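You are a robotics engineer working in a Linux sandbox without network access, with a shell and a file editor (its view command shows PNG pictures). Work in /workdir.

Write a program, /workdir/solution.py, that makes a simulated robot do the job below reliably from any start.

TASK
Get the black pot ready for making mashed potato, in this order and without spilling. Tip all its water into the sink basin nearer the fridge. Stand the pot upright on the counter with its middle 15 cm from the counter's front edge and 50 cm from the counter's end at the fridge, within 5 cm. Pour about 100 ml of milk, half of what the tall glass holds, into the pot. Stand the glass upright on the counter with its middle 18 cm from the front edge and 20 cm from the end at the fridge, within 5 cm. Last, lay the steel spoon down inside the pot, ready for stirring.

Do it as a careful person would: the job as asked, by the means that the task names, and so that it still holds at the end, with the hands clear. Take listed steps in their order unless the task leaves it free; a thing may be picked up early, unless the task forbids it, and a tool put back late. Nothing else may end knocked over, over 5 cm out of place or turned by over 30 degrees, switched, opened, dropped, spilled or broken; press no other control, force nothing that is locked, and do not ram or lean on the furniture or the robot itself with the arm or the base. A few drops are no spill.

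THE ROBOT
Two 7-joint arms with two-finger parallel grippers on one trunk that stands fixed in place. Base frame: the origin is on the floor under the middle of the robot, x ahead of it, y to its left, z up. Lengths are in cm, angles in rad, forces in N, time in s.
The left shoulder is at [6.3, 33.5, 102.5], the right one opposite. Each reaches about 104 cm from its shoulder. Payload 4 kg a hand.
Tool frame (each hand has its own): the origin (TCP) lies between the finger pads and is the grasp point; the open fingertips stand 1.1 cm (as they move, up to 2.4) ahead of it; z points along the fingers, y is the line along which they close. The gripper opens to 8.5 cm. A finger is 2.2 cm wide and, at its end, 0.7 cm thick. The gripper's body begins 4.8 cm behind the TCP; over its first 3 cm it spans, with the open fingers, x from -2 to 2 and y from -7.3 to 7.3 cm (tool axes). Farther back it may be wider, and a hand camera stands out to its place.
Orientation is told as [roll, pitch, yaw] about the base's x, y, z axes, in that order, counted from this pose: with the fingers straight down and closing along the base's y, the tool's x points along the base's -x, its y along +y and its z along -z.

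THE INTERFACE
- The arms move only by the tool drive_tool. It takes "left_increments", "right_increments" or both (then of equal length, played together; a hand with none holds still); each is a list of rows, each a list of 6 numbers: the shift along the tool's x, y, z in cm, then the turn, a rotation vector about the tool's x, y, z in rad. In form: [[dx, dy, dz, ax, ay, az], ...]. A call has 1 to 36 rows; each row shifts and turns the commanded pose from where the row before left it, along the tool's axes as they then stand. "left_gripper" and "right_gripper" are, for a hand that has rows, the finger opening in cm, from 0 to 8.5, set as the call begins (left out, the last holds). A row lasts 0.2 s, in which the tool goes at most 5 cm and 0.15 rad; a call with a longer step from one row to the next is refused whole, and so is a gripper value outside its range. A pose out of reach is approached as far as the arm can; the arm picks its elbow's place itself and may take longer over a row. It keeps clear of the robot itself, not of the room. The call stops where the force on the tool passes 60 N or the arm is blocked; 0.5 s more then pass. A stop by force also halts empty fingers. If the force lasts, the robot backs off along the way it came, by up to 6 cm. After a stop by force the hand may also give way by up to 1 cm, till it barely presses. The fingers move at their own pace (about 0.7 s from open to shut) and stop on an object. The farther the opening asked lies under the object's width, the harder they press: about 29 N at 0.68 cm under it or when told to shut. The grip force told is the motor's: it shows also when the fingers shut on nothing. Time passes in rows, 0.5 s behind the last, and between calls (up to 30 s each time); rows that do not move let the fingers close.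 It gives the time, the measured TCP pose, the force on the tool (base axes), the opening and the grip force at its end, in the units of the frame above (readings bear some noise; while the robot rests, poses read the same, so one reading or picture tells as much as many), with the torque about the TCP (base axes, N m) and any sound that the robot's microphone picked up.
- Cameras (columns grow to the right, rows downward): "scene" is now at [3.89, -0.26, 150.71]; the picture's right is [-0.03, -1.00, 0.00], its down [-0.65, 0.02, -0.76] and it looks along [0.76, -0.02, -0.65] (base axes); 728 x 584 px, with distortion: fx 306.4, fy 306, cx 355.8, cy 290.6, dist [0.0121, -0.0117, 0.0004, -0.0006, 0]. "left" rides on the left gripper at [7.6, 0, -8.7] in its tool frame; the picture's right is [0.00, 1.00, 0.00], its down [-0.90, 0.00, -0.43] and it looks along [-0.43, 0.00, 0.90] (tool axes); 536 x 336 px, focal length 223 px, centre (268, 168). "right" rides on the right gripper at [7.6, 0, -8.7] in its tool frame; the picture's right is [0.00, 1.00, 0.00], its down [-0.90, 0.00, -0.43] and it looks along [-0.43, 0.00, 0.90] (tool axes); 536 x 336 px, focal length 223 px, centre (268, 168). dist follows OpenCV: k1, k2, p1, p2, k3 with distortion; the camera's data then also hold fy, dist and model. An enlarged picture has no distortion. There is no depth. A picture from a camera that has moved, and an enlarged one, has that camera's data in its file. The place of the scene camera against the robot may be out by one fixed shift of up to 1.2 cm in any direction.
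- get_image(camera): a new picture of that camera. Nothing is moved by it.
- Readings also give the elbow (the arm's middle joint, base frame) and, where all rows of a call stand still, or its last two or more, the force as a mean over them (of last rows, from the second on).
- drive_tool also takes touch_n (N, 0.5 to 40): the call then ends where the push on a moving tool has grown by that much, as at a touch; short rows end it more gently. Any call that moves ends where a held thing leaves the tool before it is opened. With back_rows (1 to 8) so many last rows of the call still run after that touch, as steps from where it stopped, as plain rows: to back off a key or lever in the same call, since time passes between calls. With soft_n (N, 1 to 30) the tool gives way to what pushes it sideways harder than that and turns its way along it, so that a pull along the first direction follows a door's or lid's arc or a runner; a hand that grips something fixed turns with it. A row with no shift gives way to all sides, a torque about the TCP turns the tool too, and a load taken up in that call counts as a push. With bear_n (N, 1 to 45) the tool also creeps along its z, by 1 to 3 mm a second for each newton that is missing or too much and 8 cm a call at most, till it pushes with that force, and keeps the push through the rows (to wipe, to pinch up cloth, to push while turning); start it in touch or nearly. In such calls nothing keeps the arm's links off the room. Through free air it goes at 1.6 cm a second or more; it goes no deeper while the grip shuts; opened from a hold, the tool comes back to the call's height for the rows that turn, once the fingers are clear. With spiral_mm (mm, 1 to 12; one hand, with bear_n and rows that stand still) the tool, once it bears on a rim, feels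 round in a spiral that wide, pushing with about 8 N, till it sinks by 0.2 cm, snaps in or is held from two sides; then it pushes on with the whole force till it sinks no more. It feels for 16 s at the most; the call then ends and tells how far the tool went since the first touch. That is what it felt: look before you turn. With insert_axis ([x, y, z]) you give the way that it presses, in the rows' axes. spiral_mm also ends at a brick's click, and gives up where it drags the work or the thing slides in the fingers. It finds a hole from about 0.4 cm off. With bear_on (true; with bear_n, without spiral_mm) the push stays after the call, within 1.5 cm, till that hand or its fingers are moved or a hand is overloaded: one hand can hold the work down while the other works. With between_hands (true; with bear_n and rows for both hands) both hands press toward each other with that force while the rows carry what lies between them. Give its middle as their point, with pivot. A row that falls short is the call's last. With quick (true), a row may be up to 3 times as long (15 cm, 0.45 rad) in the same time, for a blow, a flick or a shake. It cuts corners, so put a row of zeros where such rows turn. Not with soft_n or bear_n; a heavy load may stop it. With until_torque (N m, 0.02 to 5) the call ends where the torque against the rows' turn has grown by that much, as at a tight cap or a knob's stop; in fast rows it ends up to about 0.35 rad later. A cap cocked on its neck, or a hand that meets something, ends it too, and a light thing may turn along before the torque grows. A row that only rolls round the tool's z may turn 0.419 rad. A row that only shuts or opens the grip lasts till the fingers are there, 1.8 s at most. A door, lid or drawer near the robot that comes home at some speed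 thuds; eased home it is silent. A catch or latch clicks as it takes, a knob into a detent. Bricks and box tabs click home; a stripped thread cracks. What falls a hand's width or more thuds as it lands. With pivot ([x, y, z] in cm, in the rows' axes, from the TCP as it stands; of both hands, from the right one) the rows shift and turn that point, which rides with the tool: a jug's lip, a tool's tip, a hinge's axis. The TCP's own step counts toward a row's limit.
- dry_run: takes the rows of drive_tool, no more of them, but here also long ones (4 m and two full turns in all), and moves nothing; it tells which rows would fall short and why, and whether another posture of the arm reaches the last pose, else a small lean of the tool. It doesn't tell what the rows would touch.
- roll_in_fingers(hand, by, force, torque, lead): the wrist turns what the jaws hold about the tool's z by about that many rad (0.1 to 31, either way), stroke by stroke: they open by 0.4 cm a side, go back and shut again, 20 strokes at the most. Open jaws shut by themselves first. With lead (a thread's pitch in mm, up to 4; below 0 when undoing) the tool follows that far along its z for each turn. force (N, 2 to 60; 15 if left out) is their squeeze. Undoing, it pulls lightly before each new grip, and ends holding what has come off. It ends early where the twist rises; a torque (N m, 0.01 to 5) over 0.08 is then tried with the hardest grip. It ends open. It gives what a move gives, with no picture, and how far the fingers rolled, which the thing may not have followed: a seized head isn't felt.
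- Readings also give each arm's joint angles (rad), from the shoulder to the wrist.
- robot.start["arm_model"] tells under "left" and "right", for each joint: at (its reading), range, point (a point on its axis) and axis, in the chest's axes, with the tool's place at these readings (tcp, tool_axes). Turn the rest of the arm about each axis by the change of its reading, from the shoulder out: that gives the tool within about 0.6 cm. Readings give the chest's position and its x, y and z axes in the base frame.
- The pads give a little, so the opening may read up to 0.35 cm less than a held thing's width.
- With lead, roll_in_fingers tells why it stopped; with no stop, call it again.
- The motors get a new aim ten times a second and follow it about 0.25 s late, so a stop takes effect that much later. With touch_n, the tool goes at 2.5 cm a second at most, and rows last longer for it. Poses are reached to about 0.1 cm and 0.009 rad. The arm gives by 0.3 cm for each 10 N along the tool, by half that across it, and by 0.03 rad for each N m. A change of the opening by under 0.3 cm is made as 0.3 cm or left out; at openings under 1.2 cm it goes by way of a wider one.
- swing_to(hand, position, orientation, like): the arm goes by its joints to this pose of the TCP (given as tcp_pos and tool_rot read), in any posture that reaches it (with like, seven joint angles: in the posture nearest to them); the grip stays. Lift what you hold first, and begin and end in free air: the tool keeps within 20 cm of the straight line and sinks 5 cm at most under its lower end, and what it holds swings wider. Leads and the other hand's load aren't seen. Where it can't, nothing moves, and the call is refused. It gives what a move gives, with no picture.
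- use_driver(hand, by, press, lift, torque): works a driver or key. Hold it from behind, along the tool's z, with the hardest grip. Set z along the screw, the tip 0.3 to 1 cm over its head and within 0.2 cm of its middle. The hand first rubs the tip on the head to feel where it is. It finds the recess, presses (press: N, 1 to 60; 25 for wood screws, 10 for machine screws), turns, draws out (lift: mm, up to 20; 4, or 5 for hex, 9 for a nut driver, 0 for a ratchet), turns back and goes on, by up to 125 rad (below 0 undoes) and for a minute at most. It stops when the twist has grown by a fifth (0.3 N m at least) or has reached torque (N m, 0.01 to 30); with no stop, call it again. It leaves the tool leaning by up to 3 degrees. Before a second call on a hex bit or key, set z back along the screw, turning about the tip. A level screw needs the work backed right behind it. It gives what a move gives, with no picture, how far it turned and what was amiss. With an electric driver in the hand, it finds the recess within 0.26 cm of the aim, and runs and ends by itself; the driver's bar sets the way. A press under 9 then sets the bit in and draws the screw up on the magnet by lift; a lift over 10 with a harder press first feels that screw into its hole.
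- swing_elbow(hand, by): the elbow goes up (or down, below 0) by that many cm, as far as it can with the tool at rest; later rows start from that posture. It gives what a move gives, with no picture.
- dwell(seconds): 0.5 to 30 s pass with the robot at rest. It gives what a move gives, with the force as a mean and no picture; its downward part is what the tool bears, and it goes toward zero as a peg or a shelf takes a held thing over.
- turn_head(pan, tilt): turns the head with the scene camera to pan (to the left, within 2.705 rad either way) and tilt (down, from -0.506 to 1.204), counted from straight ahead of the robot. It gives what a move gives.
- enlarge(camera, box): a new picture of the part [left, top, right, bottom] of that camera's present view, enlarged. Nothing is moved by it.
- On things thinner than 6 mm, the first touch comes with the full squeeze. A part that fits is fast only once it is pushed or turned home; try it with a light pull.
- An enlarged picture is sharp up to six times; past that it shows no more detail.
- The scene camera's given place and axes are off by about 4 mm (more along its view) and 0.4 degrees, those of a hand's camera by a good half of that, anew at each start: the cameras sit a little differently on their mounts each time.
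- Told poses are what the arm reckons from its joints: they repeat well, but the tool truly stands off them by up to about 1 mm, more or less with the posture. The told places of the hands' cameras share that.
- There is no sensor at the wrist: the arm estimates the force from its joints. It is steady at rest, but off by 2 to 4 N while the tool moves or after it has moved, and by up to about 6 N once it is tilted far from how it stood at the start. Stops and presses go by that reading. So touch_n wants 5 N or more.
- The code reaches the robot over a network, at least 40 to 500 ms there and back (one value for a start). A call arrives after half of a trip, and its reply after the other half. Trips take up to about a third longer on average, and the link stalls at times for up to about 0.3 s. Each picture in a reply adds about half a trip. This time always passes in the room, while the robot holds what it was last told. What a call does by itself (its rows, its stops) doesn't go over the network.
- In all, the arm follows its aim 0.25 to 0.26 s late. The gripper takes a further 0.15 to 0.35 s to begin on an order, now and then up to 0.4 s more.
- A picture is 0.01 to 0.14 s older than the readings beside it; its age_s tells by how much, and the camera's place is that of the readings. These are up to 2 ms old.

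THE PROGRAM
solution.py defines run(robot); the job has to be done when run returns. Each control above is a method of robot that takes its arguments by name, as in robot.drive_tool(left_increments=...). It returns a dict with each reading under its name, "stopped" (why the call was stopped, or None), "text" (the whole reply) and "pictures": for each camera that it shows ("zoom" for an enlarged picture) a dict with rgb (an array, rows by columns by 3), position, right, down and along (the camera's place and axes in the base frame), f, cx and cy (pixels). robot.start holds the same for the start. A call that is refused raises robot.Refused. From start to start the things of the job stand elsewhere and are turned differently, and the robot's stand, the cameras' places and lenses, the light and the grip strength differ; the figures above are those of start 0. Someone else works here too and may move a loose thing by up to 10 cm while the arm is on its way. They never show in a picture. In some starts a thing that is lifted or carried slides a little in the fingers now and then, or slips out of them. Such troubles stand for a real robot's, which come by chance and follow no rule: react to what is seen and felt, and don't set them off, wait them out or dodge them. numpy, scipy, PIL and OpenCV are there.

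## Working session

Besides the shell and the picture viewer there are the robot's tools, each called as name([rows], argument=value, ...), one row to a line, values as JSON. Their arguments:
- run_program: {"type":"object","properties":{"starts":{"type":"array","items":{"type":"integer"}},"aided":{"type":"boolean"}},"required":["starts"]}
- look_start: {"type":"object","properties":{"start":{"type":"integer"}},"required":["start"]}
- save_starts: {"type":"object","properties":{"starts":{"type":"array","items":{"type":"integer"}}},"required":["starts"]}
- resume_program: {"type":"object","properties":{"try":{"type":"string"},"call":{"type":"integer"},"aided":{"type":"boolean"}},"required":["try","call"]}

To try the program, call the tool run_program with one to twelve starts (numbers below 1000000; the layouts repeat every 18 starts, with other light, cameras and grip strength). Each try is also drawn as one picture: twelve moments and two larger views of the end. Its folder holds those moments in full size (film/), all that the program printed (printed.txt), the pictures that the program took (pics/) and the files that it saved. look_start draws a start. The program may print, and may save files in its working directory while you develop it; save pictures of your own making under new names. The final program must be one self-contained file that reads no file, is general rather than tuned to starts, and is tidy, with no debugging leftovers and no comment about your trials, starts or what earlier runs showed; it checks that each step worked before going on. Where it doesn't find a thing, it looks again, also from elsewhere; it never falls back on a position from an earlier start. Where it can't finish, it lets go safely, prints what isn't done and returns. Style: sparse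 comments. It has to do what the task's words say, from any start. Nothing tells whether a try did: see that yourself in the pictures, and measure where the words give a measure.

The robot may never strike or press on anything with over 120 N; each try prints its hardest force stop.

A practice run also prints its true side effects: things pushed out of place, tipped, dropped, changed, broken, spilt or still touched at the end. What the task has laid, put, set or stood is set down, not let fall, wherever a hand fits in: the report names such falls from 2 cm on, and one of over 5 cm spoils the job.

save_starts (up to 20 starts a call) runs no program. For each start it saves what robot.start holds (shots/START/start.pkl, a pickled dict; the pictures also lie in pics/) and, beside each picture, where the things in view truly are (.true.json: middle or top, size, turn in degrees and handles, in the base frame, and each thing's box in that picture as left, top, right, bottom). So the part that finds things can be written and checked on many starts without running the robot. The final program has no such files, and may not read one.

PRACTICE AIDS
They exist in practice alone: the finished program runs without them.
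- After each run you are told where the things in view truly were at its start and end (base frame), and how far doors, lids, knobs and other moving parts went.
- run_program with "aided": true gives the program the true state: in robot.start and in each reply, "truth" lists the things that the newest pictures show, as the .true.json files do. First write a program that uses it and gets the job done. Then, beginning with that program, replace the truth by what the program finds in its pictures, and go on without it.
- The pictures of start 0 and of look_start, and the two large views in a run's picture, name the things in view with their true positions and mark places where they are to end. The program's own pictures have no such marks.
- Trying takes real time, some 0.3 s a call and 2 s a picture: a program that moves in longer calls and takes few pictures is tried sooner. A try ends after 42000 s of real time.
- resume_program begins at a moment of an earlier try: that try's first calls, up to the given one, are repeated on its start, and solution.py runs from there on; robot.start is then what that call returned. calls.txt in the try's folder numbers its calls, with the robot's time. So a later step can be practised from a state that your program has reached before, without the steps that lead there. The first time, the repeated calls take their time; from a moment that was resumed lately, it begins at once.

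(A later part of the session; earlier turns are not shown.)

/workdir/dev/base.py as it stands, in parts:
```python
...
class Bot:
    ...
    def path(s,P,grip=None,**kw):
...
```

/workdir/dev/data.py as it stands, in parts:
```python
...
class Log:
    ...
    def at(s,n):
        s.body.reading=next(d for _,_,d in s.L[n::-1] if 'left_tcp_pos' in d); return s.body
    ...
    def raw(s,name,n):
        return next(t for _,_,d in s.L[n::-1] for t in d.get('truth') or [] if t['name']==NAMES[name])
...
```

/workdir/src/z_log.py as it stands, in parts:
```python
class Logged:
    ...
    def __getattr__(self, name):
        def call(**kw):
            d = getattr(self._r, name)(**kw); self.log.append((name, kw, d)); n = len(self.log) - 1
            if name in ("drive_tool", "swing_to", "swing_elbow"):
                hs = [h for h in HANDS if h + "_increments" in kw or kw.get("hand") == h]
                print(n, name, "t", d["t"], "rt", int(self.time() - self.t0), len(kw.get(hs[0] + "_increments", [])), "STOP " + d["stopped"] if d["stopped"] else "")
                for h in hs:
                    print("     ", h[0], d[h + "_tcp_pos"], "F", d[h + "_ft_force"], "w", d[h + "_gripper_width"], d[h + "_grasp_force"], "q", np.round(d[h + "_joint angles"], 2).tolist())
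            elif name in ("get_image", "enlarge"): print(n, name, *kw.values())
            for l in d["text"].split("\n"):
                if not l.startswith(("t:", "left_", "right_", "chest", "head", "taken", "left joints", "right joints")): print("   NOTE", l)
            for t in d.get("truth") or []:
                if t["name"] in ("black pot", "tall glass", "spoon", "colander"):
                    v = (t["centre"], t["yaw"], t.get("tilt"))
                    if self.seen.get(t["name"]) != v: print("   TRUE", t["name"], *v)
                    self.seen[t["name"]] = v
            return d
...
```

```bash
cd /workdir; for r in runs/010_*; do echo "== $r"; grep -n "Trouble\|UNSEEN\|HIDDEN\|Not done\|Done\|Traceback\|too much\|NOTE" $r/printed.txt | grep -v "out of reach" | cut -c1-200 | head -24; done
```

```text
== runs/010_start25
12:   NOTE 2.32 times; it has an f, cx and cy of its own
14:   NOTE 2.26 times; it has an f, cx and cy of its own
18:   NOTE 1.98 times; it has an f, cx and cy of its own
20:   NOTE 1.91 times; it has an f, cx and cy of its own
22:   NOTE 2.15 times; it has an f, cx and cy of its own
24:   NOTE 3.25 times; it has an f, cx and cy of its own
29:   NOTE 2.36 times; it has an f, cx and cy of its own
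31:   NOTE 4.36 times; it has an f, cx and cy of its own
33:   NOTE 3.54 times; it has an f, cx and cy of its own
35:   NOTE 5.87 times; it has an f, cx and cy of its own
40:   NOTE 2.36 times; it has an f, cx and cy of its own
42:   NOTE 4.60 times; it has an f, cx and cy of its own
44:   NOTE 3.53 times; it has an f, cx and cy of its own
46:   NOTE 6.05 times; it has an f, cx and cy of its own
51:   NOTE 1.98 times; it has an f, cx and cy of its own
53:   NOTE 2.55 times; it has an f, cx and cy of its own
55:   NOTE 2.78 times; it has an f, cx and cy of its own
57:   NOTE 4.61 times; it has an f, cx and cy of its own
60:   NOTE 4.36 times; it has an f, cx and cy of its own
62:   NOTE 3.55 times; it has an f, cx and cy of its own
64:   NOTE 5.87 times; it has an f, cx and cy of its own
67:   NOTE 1.90 times; it has an f, cx and cy of its own
69:   NOTE 2.15 times; it has an f, cx and cy of its own
71:   NOTE 3.27 times; it has an f, cx and cy of its own
== runs/010_start27
11:   NOTE 2.34 times; it has an f, cx and cy of its own
13:   NOTE 2.27 times; it has an f, cx and cy of its own
17:   NOTE 1.98 times; it has an f, cx and cy of its own
19:   NOTE 1.98 times; it has an f, cx and cy of its own
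21:   NOTE 2.24 times; it has an f, cx and cy of its own
23:   NOTE 3.28 times; it has an f, cx and cy of its own
28:   NOTE 2.37 times; it has an f, cx and cy of its own
30:   NOTE 5.09 times; it has an f, cx and cy of its own
32:   NOTE 4.36 times; it has an f, cx and cy of its own
34:   NOTE 7.44 times; it has an f, cx and cy of its own
39:   NOTE 2.37 times; it has an f, cx and cy of its own
41:   NOTE 4.70 times; it has an f, cx and cy of its own
43:   NOTE 3.54 times; it has an f, cx and cy of its own
45:   NOTE 5.88 times; it has an f, cx and cy of its own
50:   NOTE 1.98 times; it has an f, cx and cy of its own
52:   NOTE 2.64 times; it has an f, cx and cy of its own
54:   NOTE 2.87 times; it has an f, cx and cy of its own
56:   NOTE 4.57 times; it has an f, cx and cy of its own
59:   NOTE 5.06 times; it has an f, cx and cy of its own
61:   NOTE 4.36 times; it has an f, cx and cy of its own
63:   NOTE 7.35 times; it has an f, cx and cy of its own
66:   NOTE 1.99 times; it has an f, cx and cy of its own
68:   NOTE 2.23 times; it has an f, cx and cy of its own
70:   NOTE 3.28 times; it has an f, cx and cy of its own
== runs/010_start36
11:   NOTE 2.34 times; it has an f, cx and cy of its own
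13:   NOTE 2.27 times; it has an f, cx and cy of its own
17:   NOTE 1.99 times; it has an f, cx and cy of its own
19:   NOTE 1.98 times; it has an f, cx and cy of its own
21:   NOTE 2.23 times; it has an f, cx and cy of its own
23:   NOTE 3.30 times; it has an f, cx and cy of its own
28:   NOTE 2.38 times; it has an f, cx and cy of its own
30:   NOTE 4.73 times; it has an f, cx and cy of its own
32:   NOTE 4.12 times; it has an f, cx and cy of its own
34:   NOTE 6.75 times; it has an f, cx and cy of its own
39:   NOTE 2.38 times; it has an f, cx and cy of its own
41:   NOTE 4.66 times; it has an f, cx and cy of its own
43:   NOTE 3.53 times; it has an f, cx and cy of its own
45:   NOTE 5.81 times; it has an f, cx and cy of its own
50:   NOTE 1.99 times; it has an f, cx and cy of its own
52:   NOTE 2.63 times; it has an f, cx and cy of its own
54:   NOTE 2.85 times; it has an f, cx and cy of its own
56:   NOTE 4.61 times; it has an f, cx and cy of its own
59:   NOTE 4.73 times; it has an f, cx and cy of its own
61:   NOTE 4.10 times; it has an f, cx and cy of its own
63:   NOTE 6.83 times; it has an f, cx and cy of its own
66:   NOTE 1.99 times; it has an f, cx and cy of its own
68:   NOTE 2.23 times; it has an f, cx and cy of its own
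70:   NOTE 3.30 times; it has an f, cx and cy of its own
== runs/010_start37
13:   NOTE 2.22 times; it has an f, cx and cy of its own
15:   NOTE 2.15 times; it has an f, cx and cy of its own
19:   NOTE 1.88 times; it has an f, cx and cy of its own
21:   NOTE 1.99 times; it has an f, cx and cy of its own
23:   NOTE 2.22 times; it has an f, cx and cy of its own
25:   NOTE 3.14 times; it has an f, cx and cy of its own
30:   NOTE 2.25 times; it has an f, cx and cy of its own
32:   NOTE 4.25 times; it has an f, cx and cy of its own
34:   NOTE 3.67 times; it has an f, cx and cy of its own
36:   NOTE 5.48 times; it has an f, cx and cy of its own
41:   NOTE 2.25 times; it has an f, cx and cy of its own
43:   NOTE 4.62 times; it has an f, cx and cy of its own
45:   NOTE 3.50 times; it has an f, cx and cy of its own
47:   NOTE 5.48 times; it has an f, cx and cy of its own
52:   NOTE 1.88 times; it has an f, cx and cy of its own
54:   NOTE 2.63 times; it has an f, cx and cy of its own
56:   NOTE 2.84 times; it has an f, cx and cy of its own
58:   NOTE 4.37 times; it has an f, cx and cy of its own
61:   NOTE 4.25 times; it has an f, cx and cy of its own
63:   NOTE 3.65 times; it has an f, cx and cy of its own
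65:   NOTE 5.48 times; it has an f, cx and cy of its own
68:   NOTE 1.98 times; it has an f, cx and cy of its own
70:   NOTE 2.23 times; it has an f, cx and cy of its own
72:   NOTE 3.14 times; it has an f, cx and cy of its own
== runs/010_start38
11:   NOTE 2.30 times; it has an f, cx and cy of its own
13:   NOTE 2.21 times; it has an f, cx and cy of its own
17:   NOTE 1.95 times; it has an f, cx and cy of its own
19:   NOTE 2.05 times; it has an f, cx and cy of its own
21:   NOTE 2.30 times; it has an f, cx and cy of its own
23:   NOTE 3.25 times; it has an f, cx and cy of its own
28:   NOTE 2.31 times; it has an f, cx and cy of its own
30:   NOTE 5.09 times; it has an f, cx and cy of its own
32:   NOTE 4.47 times; it has an f, cx and cy of its own
34:   NOTE 7.08 times; it has an f, cx and cy of its own
39:   NOTE 2.31 times; it has an f, cx and cy of its own
41:   NOTE 4.60 times; it has an f, cx and cy of its own
43:   NOTE 3.44 times; it has an f, cx and cy of its own
45:   NOTE 5.23 times; it has an f, cx and cy of its own
50:   NOTE 1.95 times; it has an f, cx and cy of its own
52:   NOTE 2.71 times; it has an f, cx and cy of its own
54:   NOTE 2.93 times; it has an f, cx and cy of its own
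56:   NOTE 4.47 times; it has an f, cx and cy of its own
59:   NOTE 5.15 times; it has an f, cx and cy of its own
61:   NOTE 4.47 times; it has an f, cx and cy of its own
63:   NOTE 7.08 times; it has an f, cx and cy of its own
66:   NOTE 2.06 times; it has an f, cx and cy of its own
68:   NOTE 2.30 times; it has an f, cx and cy of its own
70:   NOTE 3.25 times; it has an f, cx and cy of its own
== runs/010_start39
12:   NOTE 2.22 times; it has an f, cx and cy of its own
14:   NOTE 2.16 times; it has an f, cx and cy of its own
18:   NOTE 1.90 times; it has an f, cx and cy of its own
20:   NOTE 1.84 times; it has an f, cx and cy of its own
22:   NOTE 2.18 times; it has an f, cx and cy of its own
24:   NOTE 3.13 times; it has an f, cx and cy of its own
29:   NOTE 2.26 times; it has an f, cx and cy of its own
31:   NOTE 4.42 times; it has an f, cx and cy of its own
33:   NOTE 4.06 times; it has an f, cx and cy of its own
35:   NOTE 6.51 times; it has an f, cx and cy of its own
40:   NOTE 2.26 times; it has an f, cx and cy of its own
42:   NOTE 4.51 times; it has an f, cx and cy of its own
44:   NOTE 3.53 times; it has an f, cx and cy of its own
46:   NOTE 5.74 times; it has an f, cx and cy of its own
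51:   NOTE 1.90 times; it has an f, cx and cy of its own
53:   NOTE 2.47 times; it has an f, cx and cy of its own
55:   NOTE 2.81 times; it has an f, cx and cy of its own
57:   NOTE 4.43 times; it has an f, cx and cy of its own
60:   NOTE 4.42 times; it has an f, cx and cy of its own
62:   NOTE 4.05 times; it has an f, cx and cy of its own
64:   NOTE 6.52 times; it has an f, cx and cy of its own
67:   NOTE 1.84 times; it has an f, cx and cy of its own
69:   NOTE 2.18 times; it has an f, cx and cy of its own
71:   NOTE 3.13 times; it has an f, cx and cy of its own
== runs/010_start40
12:   NOTE 2.35 times; it has an f, cx and cy of its own
14:   NOTE 2.28 times; it has an f, cx and cy of its own
18:   NOTE 1.99 times; it has an f, cx and cy of its own
20:   NOTE 1.91 times; it has an f, cx and cy of its own
22:   NOTE 2.15 times; it has an f, cx and cy of its own
24:   NOTE 3.27 times; it has an f, cx and cy of its own
29:   NOTE 2.38 times; it has an f, cx and cy of its own
31:   NOTE 5.11 times; it has an f, cx and cy of its own
33:   NOTE 4.29 times; it has an f, cx and cy of its own
35:   NOTE 7.65 times; it has an f, cx and cy of its own
40:   NOTE 2.38 times; it has an f, cx and cy of its own
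42:   NOTE 4.60 times; it has an f, cx and cy of its own
44:   NOTE 3.53 times; it has an f, cx and cy of its own
46:   NOTE 6.05 times; it has an f, cx and cy of its own
51:   NOTE 1.99 times; it has an f, cx and cy of its own
53:   NOTE 2.55 times; it has an f, cx and cy of its own
55:   NOTE 2.76 times; it has an f, cx and cy of its own
57:   NOTE 4.65 times; it has an f, cx and cy of its own
60:   NOTE 5.11 times; it has an f, cx and cy of its own
62:   NOTE 4.25 times; it has an f, cx and cy of its own
64:   NOTE 7.74 times; it has an f, cx and cy of its own
67:   NOTE 1.91 times; it has an f, cx and cy of its own
69:   NOTE 2.15 times; it has an f, cx and cy of its own
71:   NOTE 3.29 times; it has an f, cx and cy of its own
== runs/010_start41
11:   NOTE 2.46 times; it has an f, cx and cy of its own
13:   NOTE 2.40 times; it has an f, cx and cy of its own
20:   NOTE 2.47 times; it has an f, cx and cy of its own
22:   NOTE 2.40 times; it has an f, cx and cy of its own
28:   NOTE 2.10 times; it has an f, cx and cy of its own
30:   NOTE 1.98 times; it has an f, cx and cy of its own
32:   NOTE 2.23 times; it has an f, cx and cy of its own
34:   NOTE 3.50 times; it has an f, cx and cy of its own
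39:   NOTE 2.52 times; it has an f, cx and cy of its own
41:   NOTE 4.36 times; it has an f, cx and cy of its own
43:   NOTE 3.67 times; it has an f, cx and cy of its own
45:   NOTE 6.18 times; it has an f, cx and cy of its own
50:   NOTE 2.52 times; it has an f, cx and cy of its own
52:   NOTE 4.54 times; it has an f, cx and cy of its own
54:   NOTE 3.39 times; it has an f, cx and cy of its own
56:   NOTE 5.86 times; it has an f, cx and cy of its own
61:   NOTE 2.10 times; it has an f, cx and cy of its own
63:   NOTE 2.63 times; it has an f, cx and cy of its own
65:   NOTE 2.87 times; it has an f, cx and cy of its own
67:   NOTE 4.88 times; it has an f, cx and cy of its own
70:   NOTE 4.36 times; it has an f, cx and cy of its own
72:   NOTE 3.69 times; it has an f, cx and cy of its own
74:   NOTE 6.18 times; it has an f, cx and cy of its own
77:   NOTE 1.98 times; it has an f, cx and cy of its own
== runs/010_start42
11:   NOTE 2.26 times; it has an f, cx and cy of its own
13:   NOTE 2.17 times; it has an f, cx and cy of its own
20:   NOTE 2.22 times; it has an f, cx and cy of its own
22:   NOTE 2.16 times; it has an f, cx and cy of its own
28:   NOTE 1.89 times; it has an f, cx and cy of its own
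30:   NOTE 2.05 times; it has an f, cx and cy of its own
32:   NOTE 2.31 times; it has an f, cx and cy of its own
34:   NOTE 3.16 times; it has an f, cx and cy of its own
39:   NOTE 2.27 times; it has an f, cx and cy of its own
41:   NOTE 5.31 times; it has an f, cx and cy of its own
43:   NOTE 4.25 times; it has an f, cx and cy of its own
45:   NOTE 6.68 times; it has an f, cx and cy of its own
50:   NOTE 2.27 times; it has an f, cx and cy of its own
52:   NOTE 4.31 times; it has an f, cx and cy of its own
54:   NOTE 3.39 times; it has an f, cx and cy of its own
56:   NOTE 4.88 times; it has an f, cx and cy of its own
61:   NOTE 1.89 times; it has an f, cx and cy of its own
63:   NOTE 2.72 times; it has an f, cx and cy of its own
65:   NOTE 2.95 times; it has an f, cx and cy of its own
67:   NOTE 4.40 times; it has an f, cx and cy of its own
70:   NOTE 5.26 times; it has an f, cx and cy of its own
72:   NOTE 4.25 times; it has an f, cx and cy of its own
74:   NOTE 6.75 times; it has an f, cx and cy of its own
77:   NOTE 2.06 times; it has an f, cx and cy of its own
== runs/010_start44
12:   NOTE 2.43 times; it has an f, cx and cy of its own
14:   NOTE 2.35 times; it has an f, cx and cy of its own
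18:   NOTE 2.06 times; it has an f, cx and cy of its own
20:   NOTE 1.91 times; it has an f, cx and cy of its own
22:   NOTE 2.15 times; it has an f, cx and cy of its own
24:   NOTE 3.38 times; it has an f, cx and cy of its own
29:   NOTE 2.45 times; it has an f, cx and cy of its own
31:   NOTE 4.20 times; it has an f, cx and cy of its own
33:   NOTE 3.65 times; it has an f, cx and cy of its own
35:   NOTE 6.12 times; it has an f, cx and cy of its own
40:   NOTE 2.45 times; it has an f, cx and cy of its own
42:   NOTE 4.31 times; it has an f, cx and cy of its own
44:   NOTE 3.29 times; it has an f, cx and cy of its own
46:   NOTE 5.53 times; it has an f, cx and cy of its own
51:   NOTE 2.06 times; it has an f, cx and cy of its own
53:   NOTE 2.55 times; it has an f, cx and cy of its own
55:   NOTE 2.75 times; it has an f, cx and cy of its own
57:   NOTE 4.76 times; it has an f, cx and cy of its own
60:   NOTE 4.20 times; it has an f, cx and cy of its own
62:   NOTE 3.65 times; it has an f, cx and cy of its own
64:   NOTE 6.11 times; it has an f, cx and cy of its own
67:   NOTE 1.91 times; it has an f, cx and cy of its own
69:   NOTE 2.15 times; it has an f, cx and cy of its own
71:   NOTE 3.38 times; it has an f, cx and cy of its own
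== runs/010_start50
13:   NOTE 2.00 times; it has an f, cx and cy of its own
15:   NOTE 1.93 times; it has an f, cx and cy of its own
19:   NOTE 1.69 times; it has an f, cx and cy of its own
21:   NOTE 1.99 times; it has an f, cx and cy of its own
23:   NOTE 2.21 times; it has an f, cx and cy of its own
25:   NOTE 2.78 times; it has an f, cx and cy of its own
30:   NOTE 2.01 times; it has an f, cx and cy of its own
32:   NOTE 4.51 times; it has an f, cx and cy of its own
34:   NOTE 3.86 times; it has an f, cx and cy of its own
36:   NOTE 5.28 times; it has an f, cx and cy of its own
41:   NOTE 2.01 times; it has an f, cx and cy of its own
43:   NOTE 4.60 times; it has an f, cx and cy of its own
45:   NOTE 3.89 times; it has an f, cx and cy of its own
47:   NOTE 5.43 times; it has an f, cx and cy of its own
52:   NOTE 1.69 times; it has an f, cx and cy of its own
54:   NOTE 2.64 times; it has an f, cx and cy of its own
56:   NOTE 2.85 times; it has an f, cx and cy of its own
58:   NOTE 3.90 times; it has an f, cx and cy of its own
61:   NOTE 4.54 times; it has an f, cx and cy of its own
63:   NOTE 3.86 times; it has an f, cx and cy of its own
65:   NOTE 5.24 times; it has an f, cx and cy of its own
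68:   NOTE 1.99 times; it has an f, cx and cy of its own
70:   NOTE 2.22 times; it has an f, cx and cy of its own
72:   NOTE 2.80 times; it has an f, cx and cy of its own
== runs/010_start51
11:   NOTE 2.18 times; it has an f, cx and cy of its own
13:   NOTE 2.11 times; it has an f, cx and cy of its own
17:   NOTE 1.85 times; it has an f, cx and cy of its own
19:   NOTE 1.85 times; it has an f, cx and cy of its own
21:   NOTE 2.18 times; it has an f, cx and cy of its own
23:   NOTE 3.04 times; it has an f, cx and cy of its own
28:   NOTE 2.21 times; it has an f, cx and cy of its own
30:   NOTE 4.25 times; it has an f, cx and cy of its own
32:   NOTE 3.83 times; it has an f, cx and cy of its own
34:   NOTE 5.87 times; it has an f, cx and cy of its own
39:   NOTE 2.21 times; it has an f, cx and cy of its own
41:   NOTE 4.39 times; it has an f, cx and cy of its own
43:   NOTE 3.46 times; it has an f, cx and cy of its own
45:   NOTE 5.38 times; it has an f, cx and cy of its own
50:   NOTE 1.85 times; it has an f, cx and cy of its own
52:   NOTE 2.48 times; it has an f, cx and cy of its own
54:   NOTE 2.81 times; it has an f, cx and cy of its own
56:   NOTE 4.27 times; it has an f, cx and cy of its own
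59:   NOTE 4.20 times; it has an f, cx and cy of its own
61:   NOTE 3.82 times; it has an f, cx and cy of its own
63:   NOTE 5.81 times; it has an f, cx and cy of its own
66:   NOTE 1.85 times; it has an f, cx and cy of its own
68:   NOTE 2.18 times; it has an f, cx and cy of its own
70:   NOTE 3.04 times; it has an f, cx and cy of its own
```

```bash
cd /workdir; sed -i 's/if not l.startswith((/if "cx and cy" not in l and not l.startswith((/' src/z_log.py; for r in runs/010_*; do sed -i '/cx and cy of its own/d' $r/printed.txt; done
cat > dev/brief.sh <<'E'
for r in "$@"; do echo "== $r $(grep -o ' rt [0-9]*' $r/printed.txt | tail -1)"; grep -n "Trouble\|UNSEEN\|HIDDEN\|Not done\|Done\|Traceback\|too much\|NOTE" $r/printed.txt | grep -v "out of reach" | cut -c1-150 | head -16; done
E
bash dev/brief.sh runs/010_*
```

```text
== runs/010_start25  rt 1672
122:   NOTE stopped in row 7 (right hand): the force on the tool changed by as much as was asked; the commanded pose now lies on the row's line, as fa
220:   NOTE stopped in row 11 (left hand): the force on the tool changed by as much as was asked; the commanded pose now lies on the row's line, as fa
262:   NOTE stopped in row 11 (right hand): the force on the tool changed by as much as was asked; the commanded pose now lies on the row's line, as f
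284:   NOTE stopped in row 11 (right hand): the force on the tool changed by as much as was asked; the commanded pose now lies on the row's line, as f
304:Done.
== runs/010_start27  rt 1746
124:   NOTE stopped in row 12 (left hand): the force on the tool changed by as much as was asked; the commanded pose now lies on the row's line, as fa
223:   NOTE stopped in row 15 (left hand): the force on the tool changed by as much as was asked; the commanded pose now lies on the row's line, as fa
264:   NOTE stopped in row 12 (right hand): the force on the tool changed by as much as was asked; the commanded pose now lies on the row's line, as f
287:   NOTE stopped in row 11 (right hand): the force on the tool changed by as much as was asked; the commanded pose now lies on the row's line, as f
307:Done.
== runs/010_start36  rt 1756
126:   NOTE stopped in row 11 (left hand): the force on the tool changed by as much as was asked; the commanded pose now lies on the row's line, as fa
227:   NOTE stopped in row 13 (left hand): the force on the tool changed by as much as was asked; the commanded pose now lies on the row's line, as fa
268:   NOTE stopped in row 9 (right hand): the force on the tool changed by as much as was asked; the commanded pose now lies on the row's line, as fa
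292:   NOTE stopped in row 12 (right hand): the force on the tool changed by as much as was asked; the commanded pose now lies on the row's line, as f
312:Done.
== runs/010_start37  rt 1963
127:   NOTE stopped in row 10 (right hand): the force on the tool changed by as much as was asked; the commanded pose now lies on the row's line, as f
226:   NOTE stopped in row 11 (left hand): the force on the tool changed by as much as was asked; the commanded pose now lies on the row's line, as fa
266:UNSEEN spoon  3 a 0.14 [ 54.86 -46.41  92.4 ] yaw -148.7 tilt 0.0 moved 0.97 
267:Trouble while trying to lay the spoon in the pot: the spoon is not where it was seen before
281:UNSEEN spoon  3 a 0.14 [ 54.29 -47.36  92.4 ] yaw -148.8 tilt 0.0 moved 0.55 
343:   NOTE stopped in row 13 (left hand): the force on the tool changed by as much as was asked; the commanded pose now lies on the row's line, as fa
377:   NOTE stopped in row 10 (right hand): the force on the tool changed by as much as was asked; the commanded pose now lies on the row's line, as f
396:   NOTE stopped in row 32 (right hand): the force on the tool changed by as much as was asked; the commanded pose now lies on the row's line, as f
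417:Done.
== runs/010_start38  rt 1801
127:   NOTE stopped in row 9 (left hand): the force on the tool changed by as much as was asked; the commanded pose now lies on the row's line, as far
228:   NOTE stopped in row 12 (left hand): the force on the tool changed by as much as was asked; the commanded pose now lies on the row's line, as fa
265:UNSEEN spoon  3 a 0.22 [ 51.85 -48.84  92.4 ] yaw 158.7 tilt 0.0 moved 1.13 
266:Trouble while trying to lay the spoon in the pot: the spoon is not where it was seen before
280:UNSEEN spoon  3 a 0.18 [ 51.58 -48.71  92.4 ] yaw 159.1 tilt 0.0 moved 1.00 
307:   NOTE stopped in row 9 (right hand): the force on the tool changed by as much as was asked; the commanded pose now lies on the row's line, as fa
330:   NOTE stopped in row 11 (right hand): the force on the tool changed by as much as was asked; the commanded pose now lies on the row's line, as f
350:Done.
== runs/010_start39  rt 1749
124:   NOTE stopped in row 7 (right hand): the force on the tool changed by as much as was asked; the commanded pose now lies on the row's line, as fa
227:   NOTE stopped in row 11 (left hand): the force on the tool changed by as much as was asked; the commanded pose now lies on the row's line, as fa
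268:   NOTE stopped in row 11 (right hand): the force on the tool changed by as much as was asked; the commanded pose now lies on the row's line, as f
290:   NOTE stopped in row 11 (right hand): the force on the tool changed by as much as was asked; the commanded pose now lies on the row's line, as f
310:Done.
== runs/010_start40  rt 2062
126:   NOTE stopped in row 11 (left hand): the force on the tool changed by as much as was asked; the commanded pose now lies on the row's line, as fa
228:   NOTE stopped in row 12 (left hand): the force on the tool changed by as much as was asked; the commanded pose now lies on the row's line, as fa
265:UNSEEN spoon  3 a 0.14 [ 55.43 -45.65  92.4 ] yaw -8.4 tilt 0.0 moved 0.83 
266:Trouble while trying to lay the spoon in the pot: the spoon is not where it was seen before
280:UNSEEN spoon  3 a 0.16 [ 55.15 -45.45  92.4 ] yaw -8.8 tilt 0.0 moved 0.78 
286:UNSEEN spoon  2 a 0.39 [ 55.04 -28.44  92.4 ] yaw -147.7 tilt 0.0 moved 0.43 
290:UNSEEN spoon  3 a 0.25 [ 49.16 -39.17  92.4 ] yaw -11.1 tilt 0.0 moved 0.78 
296:UNSEEN spoon  3 a 0.16 [ 55.07 -45.26  92.4 ] yaw -8.9 tilt 0.0 moved 0.77 
303:UNSEEN spoon  3 a 0.20 [ 46.13 -38.13  92.4 ] yaw -9.4 tilt 0.0 moved 1.19 
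364:   NOTE stopped in row 11 (left hand): the force on the tool changed by as much as was asked; the commanded pose now lies on the row's line, as fa
397:   NOTE stopped in row 10 (right hand): the force on the tool changed by as much as was asked; the commanded pose now lies on the row's line, as f
420:   NOTE stopped in row 14 (right hand): the force on the tool changed by as much as was asked; the commanded pose now lies on the row's line, as f
441:Done.
== runs/010_start41  rt 1714
132:   NOTE stopped in row 10 (right hand): the force on the tool changed by as much as was asked; the commanded pose now lies on the row's line, as f
230:   NOTE stopped in row 13 (left hand): the force on the tool changed by as much as was asked; the commanded pose now lies on the row's line, as fa
272:   NOTE stopped in row 10 (right hand): the force on the tool changed by as much as was asked; the commanded pose now lies on the row's line, as f
294:   NOTE stopped in row 14 (right hand): the force on the tool changed by as much as was asked; the commanded pose now lies on the row's line, as f
314:Done.
== runs/010_start42  rt 1881
119:UNSEEN glass  1 a 0.46 [ 68.1  -37.45  99.  ] yaw 0.0 tilt 0.0 moved 0.21 level 7.56 179 ml
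124:UNSEEN glass  1 a 0.45 [ 68.32 -37.57  99.  ] yaw 0.0 tilt 0.0 moved 0.01 level 7.51 177 ml
126:UNSEEN glass  1 a 0.43 [ 63.62 -34.5   99.  ] yaw 0.0 tilt 0.0 moved 0.24 level 3.66 58 ml
139:   NOTE stopped in row 12 (left hand): the force on the tool changed by as much as was asked; the commanded pose now lies on the row's line, as fa
214:   NOTE stopped in row 13 (right hand): the force on the tool changed by as much as was asked; the commanded pose now lies on the row's line, as f
301:   NOTE stopped in row 14 (left hand): the force on the tool changed by as much as was asked; the commanded pose now lies on the row's line, as fa
343:   NOTE stopped in row 11 (right hand): the force on the tool changed by as much as was asked; the commanded pose now lies on the row's line, as f
365:   NOTE stopped in row 11 (right hand): the force on the tool changed by as much as was asked; the commanded pose now lies on the row's line, as f
385:Done.
== runs/010_start44  rt 1696
124:   NOTE stopped in row 11 (left hand): the force on the tool changed by as much as was asked; the commanded pose now lies on the row's line, as fa
224:   NOTE stopped in row 13 (left hand): the force on the tool changed by as much as was asked; the commanded pose now lies on the row's line, as fa
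265:   NOTE stopped in row 11 (right hand): the force on the tool changed by as much as was asked; the commanded pose now lies on the row's line, as f
288:   NOTE stopped in row 11 (right hand): the force on the tool changed by as much as was asked; the commanded pose now lies on the row's line, as f
308:Done.
== runs/010_start50  rt 3191
125:   NOTE stopped in row 12 (left hand): the force on the tool changed by as much as was asked; the commanded pose now lies on the row's line, as fa
228:   NOTE stopped in row 12 (left hand): the force on the tool changed by as much as was asked; the commanded pose now lies on the row's line, as fa
291:   NOTE stopped in row 11 (right hand): the force on the tool changed by as much as was asked; the commanded pose now lies on the row's line, as f
323:   NOTE stopped in row 12 (right hand): the force on the tool changed by as much as was asked; the commanded pose now lies on the row's line, as f
354:Done.
== runs/010_start51  rt 2247
77:   NOTE stopped in row 7 (right hand): the held thing left the tool; the commanded pose is now the measured one
79:Trouble while trying to tip the water into the sink: stopped in row 7 (right hand): the held thing left the tool; the commanded pose is now the mea
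90:   NOTE stopped in row 12 (left hand): the force on the tool changed by as much as was asked; the commanded pose now lies on the row's line, as far
139:   NOTE stopped in row 6 (right hand): the held thing left the tool; the commanded pose is now the measured one
141:Trouble while trying to tip the water into the sink: stopped in row 6 (right hand): the held thing left the tool; the commanded pose is now the me
153:   NOTE stopped in row 11 (left hand): the force on the tool changed by as much as was asked; the commanded pose now lies on the row's line, as fa
248:   NOTE stopped in row 10 (left hand): the force on the tool changed by as much as was asked; the commanded pose now lies on the row's line, as fa
348:   NOTE stopped in row 11 (left hand): the force on the tool changed by as much as was asked; the commanded pose now lies on the row's line, as fa
388:UNSEEN spoon  3 a 0.13 [ 50.39 -40.05  92.4 ] yaw -8.4 tilt 0.0 moved 0.26 
389:Trouble while trying to lay the spoon in the pot: the spoon is not where it was seen before
404:UNSEEN spoon  3 a 0.10 [ 50.63 -40.06  92.4 ] yaw -9.8 tilt 0.0 moved 0.45 
431:   NOTE stopped in row 11 (right hand): the force on the tool changed by as much as was asked; the commanded pose now lies on the row's line, as f
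454:   NOTE stopped in row 11 (right hand): the force on the tool changed by as much as was asked; the commanded pose now lies on the row's line, as f
474:Done.
```

```bash
cd /workdir; sed -i 's/grep -v "out of reach"/grep -v "out of reach\\|as much as was asked"/' dev/brief.sh; sed -n 205,330p runs/010_start50/printed.txt | grep -v "enlarge\|get_image" | cut -c1-130
```

```text
   TRUE tall glass [52.2, -1.5, 113.1] 43.0 1
   TRUE tall glass [52.3, -1.4, 113.1] 44.0 1
SEEN glass held 3 a 0.87 [ 52.46  -1.52 112.79] yaw -5.0 tilt 0.3 moved 0.92 level 8.04 202 ml
ROOM for the glass at its place 2.3
113 drive_tool t 187.5 rt 1638 24 
      l [53.08, -32.8, 108.12] F [2.8, 0.4, -5.7] w 5.76 35.8 q [1.17, 0.81, -0.09, 1.33, -1.26, -0.86, 0.99]
   TRUE tall glass [53.8, -33.1, 112.5] 25.0 3
114 drive_tool t 190.6 rt 1646 11 
      l [53.08, -32.81, 98.08] F [1.1, 1.9, -4.0] w 5.76 35.3 q [1.18, 0.96, -0.06, 1.39, -1.11, -0.92, 0.73]
   TRUE tall glass [53.8, -33.1, 102.4] 25.0 3
   TRUE tall glass [53.8, -33.1, 102.5] 25.0 3
SEEN glass held 3 a 0.80 [ 54.06 -33.34 102.09] yaw -24.1 tilt 2.2 moved 0.47 level 8.07 204 ml
118 drive_tool t 194.0 rt 1657 3 
      l [52.83, -32.68, 96.16] F [1.6, 2.2, -3.0] w 5.76 35.3 q [1.2, 1.01, -0.05, 1.4, -1.05, -0.97, 0.65]
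   TRUE tall glass [53.4, -32.9, 100.5] 25.0 1
119 drive_tool t 197.1 rt 1663 17 STOP stopped in row 12 (left hand): the force on the tool changed by as much as was asked; the c
      l [52.86, -32.71, 95.15] F [2.0, 1.7, -1.1] w 5.76 35.5 q [1.2, 1.02, -0.05, 1.4, -1.06, -0.96, 0.66]
   NOTE stopped in row 12 (left hand): the force on the tool changed by as much as was asked; the commanded pose now lies on the r
   TRUE tall glass [53.5, -33.0, 99.5] 26.0 2
120 drive_tool t 199.4 rt 1704 5 
      l [52.9, -32.69, 95.3] F [2.4, 0.1, 1.8] w 8.53 0.0 q [1.2, 1.03, -0.04, 1.4, -1.04, -0.98, 0.64]
   TRUE tall glass [53.0, -32.8, 99.0] 25.0 1
121 drive_tool t 204.1 rt 1806 16 
      l [46.29, -29.81, 108.97] F [1.4, -1.0, -0.3] w 8.53 0.0 q [1.28, 0.72, -0.08, 1.54, -1.23, -1.0, 0.86]
   TRUE tall glass [53.2, -32.8, 99.0] 27.0 1
122 drive_tool t 208.3 rt 1880 13 
      l [45.58, 13.4, 126.01] F [0.4, 1.1, -1.7] w 8.53 0.1 q [1.08, -0.18, -0.03, 2.17, -1.54, -1.07, 1.19]
   TRUE tall glass [53.0, -32.9, 99.1] 29.0 1
123 swing_to t 217.1 rt 2035 0 
      l [33.91, 31.71, 125.65] F [2.5, -0.7, -1.8] w 8.53 0.1 q [-0.02, -0.47, 0.53, 1.89, -0.69, 1.35, 1.29]
   TRUE tall glass [52.8, -32.7, 99.1] 33.0 1
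   TRUE tall glass [53.0, -32.7, 99.0] 33.0 1
   TRUE tall glass [53.1, -32.8, 99.1] 33.0 1
SEEN glass  3 a 0.57 [ 53.05 -32.73  99.  ] yaw -24.1 tilt 0.0 moved 0.79 level 8.41 220 ml
   TRUE tall glass [52.8, -32.7, 99.0] 34.0 1
   TRUE tall glass [52.8, -32.7, 99.1] 34.0 1
   TRUE tall glass [52.9, -32.7, 99.1] 34.0 1
SEEN pot  3 a 0.73 [51.19 -1.   96.8 ] yaw 17.9 tilt 0.0 moved 0.35 
   TRUE tall glass [53.1, -32.8, 99.1] 35.0 1
   TRUE tall glass [52.8, -32.9, 99.0] 35.0 1
   TRUE tall glass [53.0, -32.9, 99.1] 35.0 1
SEEN spoon  3 a 0.60 [ 66.87 -34.18  92.4 ] yaw 85.2 tilt 0.0 moved 0.07 
ROOM for the hand at the spoon 2.1
133 drive_tool t 229.1 rt 2279 20 
      r [61.51, -33.92, 111.27] F [2.2, -0.1, -0.9] w 2.63 0.1 q [-0.28, 0.53, -0.12, 1.01, -0.3, 1.53, 1.69]
   TRUE tall glass [52.8, -32.9, 99.1] 39.0 1
   TRUE tall glass [52.7, -32.8, 99.1] 39.0 1
   TRUE tall glass [52.7, -32.9, 99.1] 39.0 1
   TRUE tall glass [52.7, -32.7, 99.0] 39.0 1
SEEN spoon  3 a 0.65 [ 66.95 -34.35  92.4 ] yaw 85.0 tilt 0.0 moved 0.21 
137 drive_tool t 232.8 rt 2359 7 
      r [66.59, -34.13, 102.19] F [2.3, -2.2, -0.4] w 2.63 0.1 q [-0.26, 0.68, -0.12, 1.03, -0.29, 1.36, 1.72]
   TRUE tall glass [52.9, -32.9, 99.1] 40.0 1
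138 drive_tool t 234.1 rt 2387 3 
      r [66.54, -34.11, 98.21] F [2.7, -1.0, 0.1] w 2.63 0.0 q [-0.27, 0.7, -0.13, 1.12, -0.29, 1.25, 1.76]
   TRUE tall glass [52.9, -32.8, 99.1] 41.0 1
   TRUE tall glass [52.6, -32.7, 99.0] 41.0 1
   TRUE tall glass [52.7, -32.7, 99.1] 41.0 1
   TRUE tall glass [52.8, -32.8, 99.0] 42.0 1
SEEN spoon  3 a 0.62 [ 67.04 -34.38  92.4 ] yaw 85.1 tilt 0.0 moved 0.11 
142 drive_tool t 237.3 rt 2453 4 
      r [66.69, -34.1, 95.16] F [2.0, 0.6, 0.1] w 2.63 0.1 q [-0.27, 0.73, -0.14, 1.18, -0.29, 1.18, 1.78]
   TRUE tall glass [52.8, -32.7, 99.0] 42.0 1
143 drive_tool t 240.3 rt 2512 13 STOP stopped in row 11 (right hand): the force on the tool changed by as much as was asked; the 
      r [66.65, -34.15, 94.31] F [1.3, 0.8, 0.0] w 2.63 1.0 q [-0.27, 0.74, -0.14, 1.19, -0.29, 1.15, 1.78]
   NOTE stopped in row 11 (right hand): the force on the tool changed by as much as was asked; the commanded pose now lies on the 
   TRUE tall glass [52.8, -32.7, 99.1] 44.0 1
144 drive_tool t 241.3 rt 2533 1 
      r [66.67, -34.12, 94.54] F [1.7, 0.2, -2.3] w 2.63 0.0 q [-0.27, 0.73, -0.14, 1.19, -0.29, 1.16, 1.78]
   TRUE tall glass [52.6, -32.9, 99.0] 44.0 1
145 drive_tool t 243.5 rt 2578 5 
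      r [66.67, -34.12, 94.53] F [1.7, 0.1, -2.5] w 0.72 36.1 q [-0.27, 0.73, -0.14, 1.19, -0.29, 1.16, 1.78]
   TRUE tall glass [52.8, -32.9, 99.1] 45.0 1
   TRUE spoon [66.9, -34.3, 92.4] 85.0 6
146 drive_tool t 247.9 rt 2668 18 
      r [61.7, -34.2, 111.59] F [2.6, -0.6, -0.5] w 0.68 36.3 q [-0.3, 0.53, -0.15, 0.99, -0.28, 1.54, 1.67]
   TRUE tall glass [52.6, -32.7, 99.1] 48.0 1
   TRUE spoon [61.9, -34.4, 109.5] 85.0 6
ROOM for the hand over the pot 6.2
147 drive_tool t 252.4 rt 2757 18 
      r [50.95, -0.7, 112.03] F [1.7, 0.1, -1.8] w 0.68 36.8 q [0.36, 0.35, -0.24, 1.27, -0.09, 1.2, 0.82]
   TRUE tall glass [52.6, -33.0, 99.1] 50.0 1
   TRUE spoon [51.1, -0.9, 109.9] 78.0 5
   TRUE tall glass [52.4, -32.8, 99.1] 50.0 1
   TRUE spoon [51.1, -0.9, 110.0] 78.0 5
   TRUE tall glass [52.6, -33.0, 99.1] 50.0 1
   TRUE tall glass [52.6, -32.9, 99.0] 51.0 1
SEEN pot  3 a 0.63 [51.02 -0.75 96.8 ] yaw 18.2 tilt 0.0 moved 0.34 
151 drive_tool t 261.3 rt 2931 32 
      r [50.95, -0.72, 96.32] F [3.8, -0.8, -0.4] w 0.68 36.4 q [0.36, 0.45, -0.23, 1.64, -0.11, 0.73, 0.9]
   TRUE tall glass [52.5, -33.0, 99.0] 54.0 1
   TRUE spoon [51.1, -1.0, 94.2] 78.0 5
152 drive_tool t 264.5 rt 2997 15 STOP stopped in row 12 (right hand): the force on the tool changed by as much as was asked; the 
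      r [50.95, -0.71, 94.93] F [1.2, -0.8, 0.8] w 0.68 36.3 q [0.36, 0.47, -0.23, 1.66, -0.11, 0.69, 0.9]
   NOTE stopped in row 12 (right hand): the force on the tool changed by as much as was asked; the commanded pose now lies on the 
   TRUE tall glass [52.3, -32.8, 99.1] 55.0 1
   TRUE spoon [51.1, -1.0, 92.8] 78.0 5
153 drive_tool t 265.6 rt 3018 1 
      r [50.93, -0.75, 95.12] F [0.6, -0.9, 0.3] w 0.68 36.1 q [0.36, 0.47, -0.23, 1.66, -0.11, 0.7, 0.9]
   TRUE tall glass [52.5, -33.0, 99.1] 56.0 1
   TRUE spoon [51.1, -1.0, 93.0] 78.0 5
154 drive_tool t 267.8 rt 3057 5 
```

View /workdir/runs/010_start50/film.png

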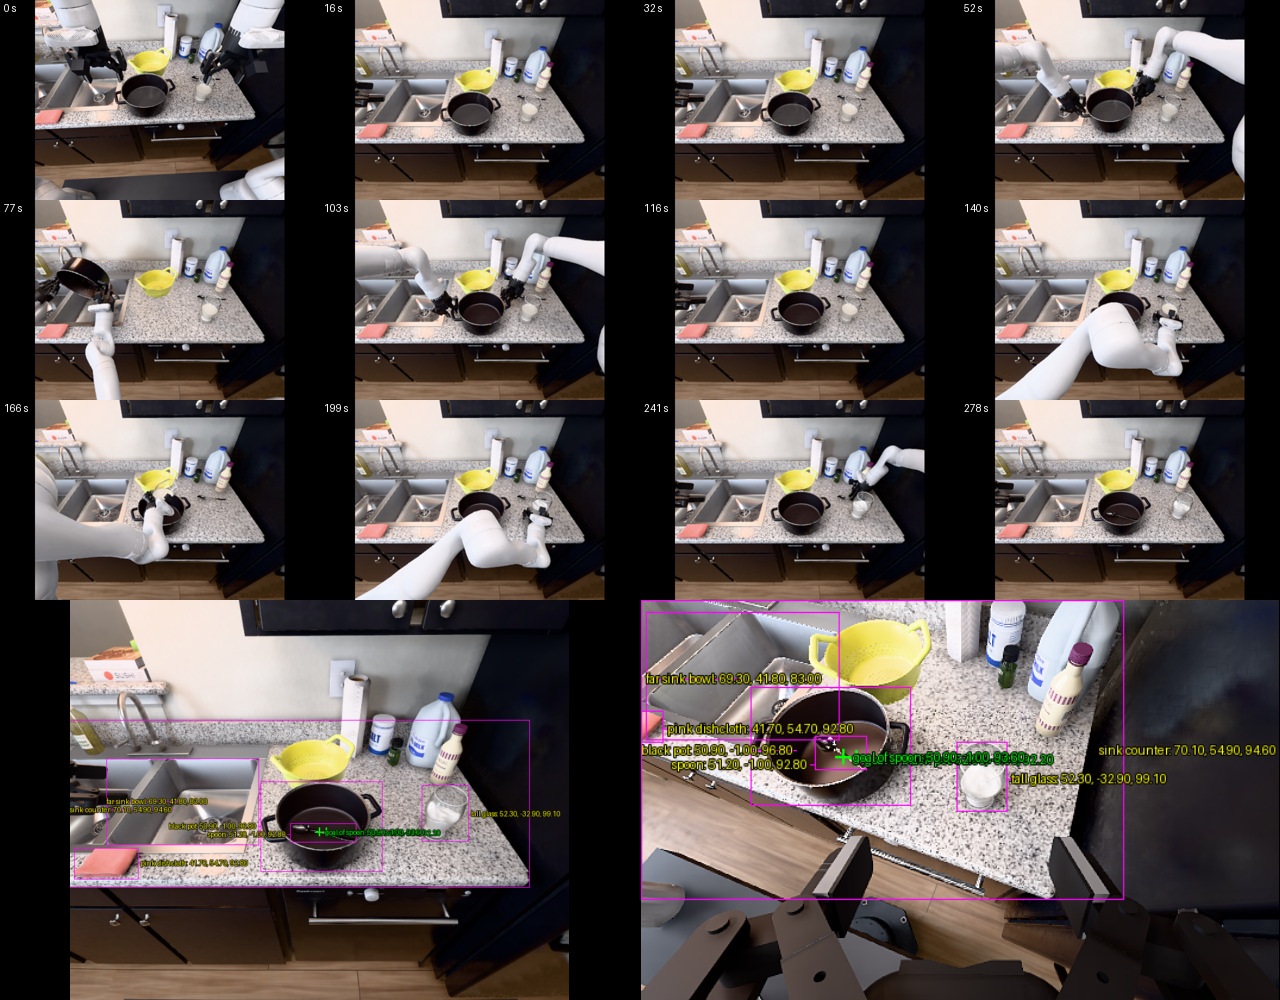

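```bash
cd /workdir; cat > /tmp/t.py <<'E'
import sys; sys.path.insert(0,'dev')
from data import *
for run in sorted(glob.glob('runs/010_*'))+['runs/007_start3','runs/007_start5']:
    l=Log(run[5:]); 
    for n,(name,kw,d) in enumerate(l.L):
        if name=='drive_tool' and d['stopped'] and kw.get('touch_n'):
            h='left' if 'left_increments' in kw else 'right'; w=d[h+'_gripper_width']
            th='glass' if 5<w<7.5 else 'pot' if 1.1<w<1.9 else 'spoon' if w<1.1 else None
            if th:
                p=l.at(n-1).reading; t0=l.raw(th,n-1); t=l.raw(th,n); nx=l.L[n+1][2]
                print(run[5:],th,d['stopped'][11:17],'z0',t0['centre'][2],'z',t['centre'][2],'tilt',t.get('tilt'),'tcp',p[h+'_tcp_pos'][2],d[h+'_tcp_pos'][2],nx[h+'_tcp_pos'][2],'Fz',p[h+'_ft_force'][2],d[h+'_ft_force'][2],nx[h+'_ft_force'][2],'after',l.raw(th,n+2)['centre'][2],l.raw(th,n+2).get('tilt'))
print(d['text'][:0], [x[2]['stopped'] for x in l.L if x[0]=='drive_tool' and x[2]['stopped']][-1])
E
python /tmp/t.py | sort -k2,2 -s
```

```text
010_start25 glass row 11 z0 100.0 z 99.0 tilt 0 tcp 96.8 95.77 95.78 Fz -7.3 -4.7 -1.9 after 99.0 0
010_start27 glass row 15 z0 100.4 z 99.0 tilt 0 tcp 97.05 95.65 95.65 Fz -0.3 0.7 2.4 after 99.0 0
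010_start36 glass row 13 z0 100.2 z 99.0 tilt 0 tcp 96.87 95.63 95.62 Fz -3.3 -1.3 0.3 after 99.0 0
010_start37 glass row 11 z0 100.1 z 99.0 tilt 0 tcp 96.7 95.67 95.65 Fz -5.7 -3.6 -3.5 after 99.0 0
010_start37 glass row 13 z0 100.2 z 99.0 tilt 0 tcp 96.79 95.62 95.61 Fz -6.0 -3.5 -1.9 after 99.0 0
010_start38 glass row 12 z0 100.1 z 99.0 tilt 0 tcp 96.75 95.64 95.65 Fz 1.9 4.9 5.4 after 99.0 0
010_start39 glass row 11 z0 100.0 z 99.0 tilt 0 tcp 96.26 95.24 95.26 Fz -6.3 -4.1 -1.2 after 99.0 0
010_start40 glass row 12 z0 100.0 z 99.0 tilt 0 tcp 96.67 95.67 95.66 Fz -3.2 0.1 1.6 after 99.0 0
010_start40 glass row 11 z0 100.0 z 99.0 tilt 0 tcp 96.68 95.66 95.64 Fz -3.0 -0.1 0.5 after 99.0 0
010_start41 glass row 13 z0 100.2 z 99.0 tilt 0 tcp 96.83 95.65 95.65 Fz -4.1 -2.1 -0.5 after 99.0 0
010_start42 glass row 13 z0 100.3 z 99.0 tilt 0 tcp 96.93 95.62 95.61 Fz -5.3 -3.4 -1.2 after 99.0 0
010_start42 glass row 14 z0 100.2 z 99.0 tilt 0 tcp 96.82 95.63 95.62 Fz -0.3 1.7 3.0 after 99.0 0
010_start44 glass row 13 z0 100.4 z 99.0 tilt 0 tcp 96.78 95.39 95.42 Fz -4.8 -2.1 0.9 after 99.0 0
010_start50 glass row 12 z0 100.5 z 99.5 tilt 2 tcp 96.16 95.15 95.3 Fz -3.0 -1.1 1.8 after 99.0 1
010_start51 glass row 11 z0 100.3 z 99.2 tilt 1 tcp 95.83 94.78 94.92 Fz -0.3 2.9 6.6 after 99.0 0
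007_start3 glass row 9  z0 99.8 z 99.1 tilt 0 tcp 95.86 95.18 95.23 Fz -2.3 0.0 4.2 after 99.0 0
007_start5 glass row 10 z0 100.2 z 99.4 tilt 1 tcp 95.96 95.18 95.27 Fz -1.8 1.2 5.4 after 99.0 0
 stopped in row 11 (right hand): the force on the tool changed by as much as was asked; the commanded pose now lies on the row's line, as far along as the tool got
010_start25 pot row 7  z0 97.5 z 97.0 tilt 1 tcp 101.21 100.74 100.75 Fz -4.8 -4.9 -1.0 after 96.8 0
010_start27 pot row 12 z0 98.1 z 96.9 tilt 1 tcp 101.55 100.46 100.43 Fz -3.1 -0.9 4.5 after 96.8 0
010_start36 pot row 11 z0 97.9 z 97.0 tilt 1 tcp 101.65 100.8 100.74 Fz -4.0 -5.9 1.4 after 96.8 0
010_start37 pot row 10 z0 98.0 z 97.0 tilt 1 tcp 101.85 100.86 100.77 Fz -6.1 -6.7 -2.7 after 96.8 0
010_start38 pot row 9  z0 97.4 z 96.9 tilt 0 tcp 101.65 101.31 101.3 Fz -3.9 -4.9 -0.7 after 96.8 0
010_start39 pot row 7  z0 97.5 z 97.1 tilt 2 tcp 102.09 101.72 101.69 Fz -3.5 -3.8 0.9 after 96.8 0
010_start40 pot row 11 z0 98.0 z 96.9 tilt 0 tcp 101.49 100.48 100.51 Fz -4.3 -4.2 0.7 after 96.8 0
010_start41 pot row 10 z0 97.9 z 97.0 tilt 1 tcp 101.71 100.68 100.67 Fz -4.3 -5.3 -0.7 after 96.8 0
010_start42 pot row 12 z0 98.1 z 97.0 tilt 1 tcp 101.56 100.38 100.46 Fz -4.7 -6.0 -1.1 after 96.8 0
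010_start44 pot row 11 z0 98.1 z 97.0 tilt 1 tcp 101.37 100.37 100.26 Fz -5.7 -5.0 -0.7 after 96.8 0
010_start50 pot row 12 z0 98.0 z 97.0 tilt 1 tcp 102.39 101.42 101.39 Fz -5.2 -3.5 0.3 after 96.8 0
010_start51 pot row 12 z0 97.3 z 96.9 tilt 0 tcp 101.45 100.36 100.26 Fz -5.4 -2.8 0.8 after 96.8 0
010_start51 pot row 11 z0 97.3 z 96.8 tilt 0 tcp 101.48 100.39 100.32 Fz -5.5 -3.6 0.1 after 96.8 0
010_start51 pot row 10 z0 97.8 z 97.1 tilt 1 tcp 101.19 100.48 100.41 Fz -2.6 -3.7 0.8 after 96.8 0
007_start3 pot row 9  z0 97.4 z 96.8 tilt 0 tcp 100.99 100.43 100.43 Fz -4.5 -0.9 -0.3 after 96.8 0
007_start5 pot row 9  z0 97.6 z 96.9 tilt 0 tcp 101.25 100.49 100.4 Fz -3.4 -2.9 2.0 after 96.8 0
010_start25 spoon row 11 z0 93.8 z 92.8 tilt 13 tcp 95.73 94.72 94.98 Fz 0.0 -0.5 0.0 after 92.8 0
010_start27 spoon row 11 z0 93.9 z 92.8 tilt 14 tcp 95.64 94.49 94.69 Fz -1.1 0.5 0.6 after 92.8 14
010_start36 spoon row 12 z0 94.1 z 92.8 tilt 1 tcp 95.86 94.59 94.76 Fz -0.7 0.0 -1.6 after 92.8 0
010_start37 spoon row 32 z0 109.8 z 94.4 tilt 17 tcp 111.67 96.34 96.53 Fz 0.0 0.6 -0.6 after 92.8 17
010_start38 spoon row 11 z0 93.8 z 92.8 tilt 14 tcp 96.16 95.14 95.36 Fz -0.4 1.9 0.4 after 92.8 17
010_start39 spoon row 11 z0 93.8 z 92.8 tilt 9 tcp 95.82 94.76 94.95 Fz -0.9 0.2 -1.5 after 92.8 0
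010_start40 spoon row 14 z0 94.3 z 92.9 tilt 8 tcp 96.48 95.12 95.31 Fz 3.1 4.5 1.0 after 92.8 14
010_start41 spoon row 14 z0 94.1 z 92.8 tilt 16 tcp 96.2 94.84 95.04 Fz -0.3 -0.9 -0.7 after 92.8 0
010_start42 spoon row 11 z0 93.9 z 92.8 tilt 13 tcp 95.77 94.68 94.87 Fz -0.1 2.2 1.0 after 92.8 17
010_start44 spoon row 11 z0 93.9 z 92.8 tilt 17 tcp 95.82 94.68 94.92 Fz 0.1 0.9 0.5 after 92.8 17
010_start50 spoon row 12 z0 94.2 z 92.8 tilt 5 tcp 96.32 94.93 95.12 Fz -0.4 0.8 0.3 after 92.8 0
010_start51 spoon row 11 z0 93.8 z 92.8 tilt 8 tcp 95.73 94.74 94.92 Fz 2.0 3.3 0.8 after 92.8 0
007_start3 spoon row 11 z0 93.7 z 92.8 tilt 1 tcp 95.45 94.52 94.74 Fz 0.1 0.5 -0.6 after 92.8 0
007_start5 spoon row 11 z0 93.8 z 92.8 tilt 12 tcp 95.83 94.8 95.02 Fz 1.5 1.8 -0.1 after 92.8 17
```

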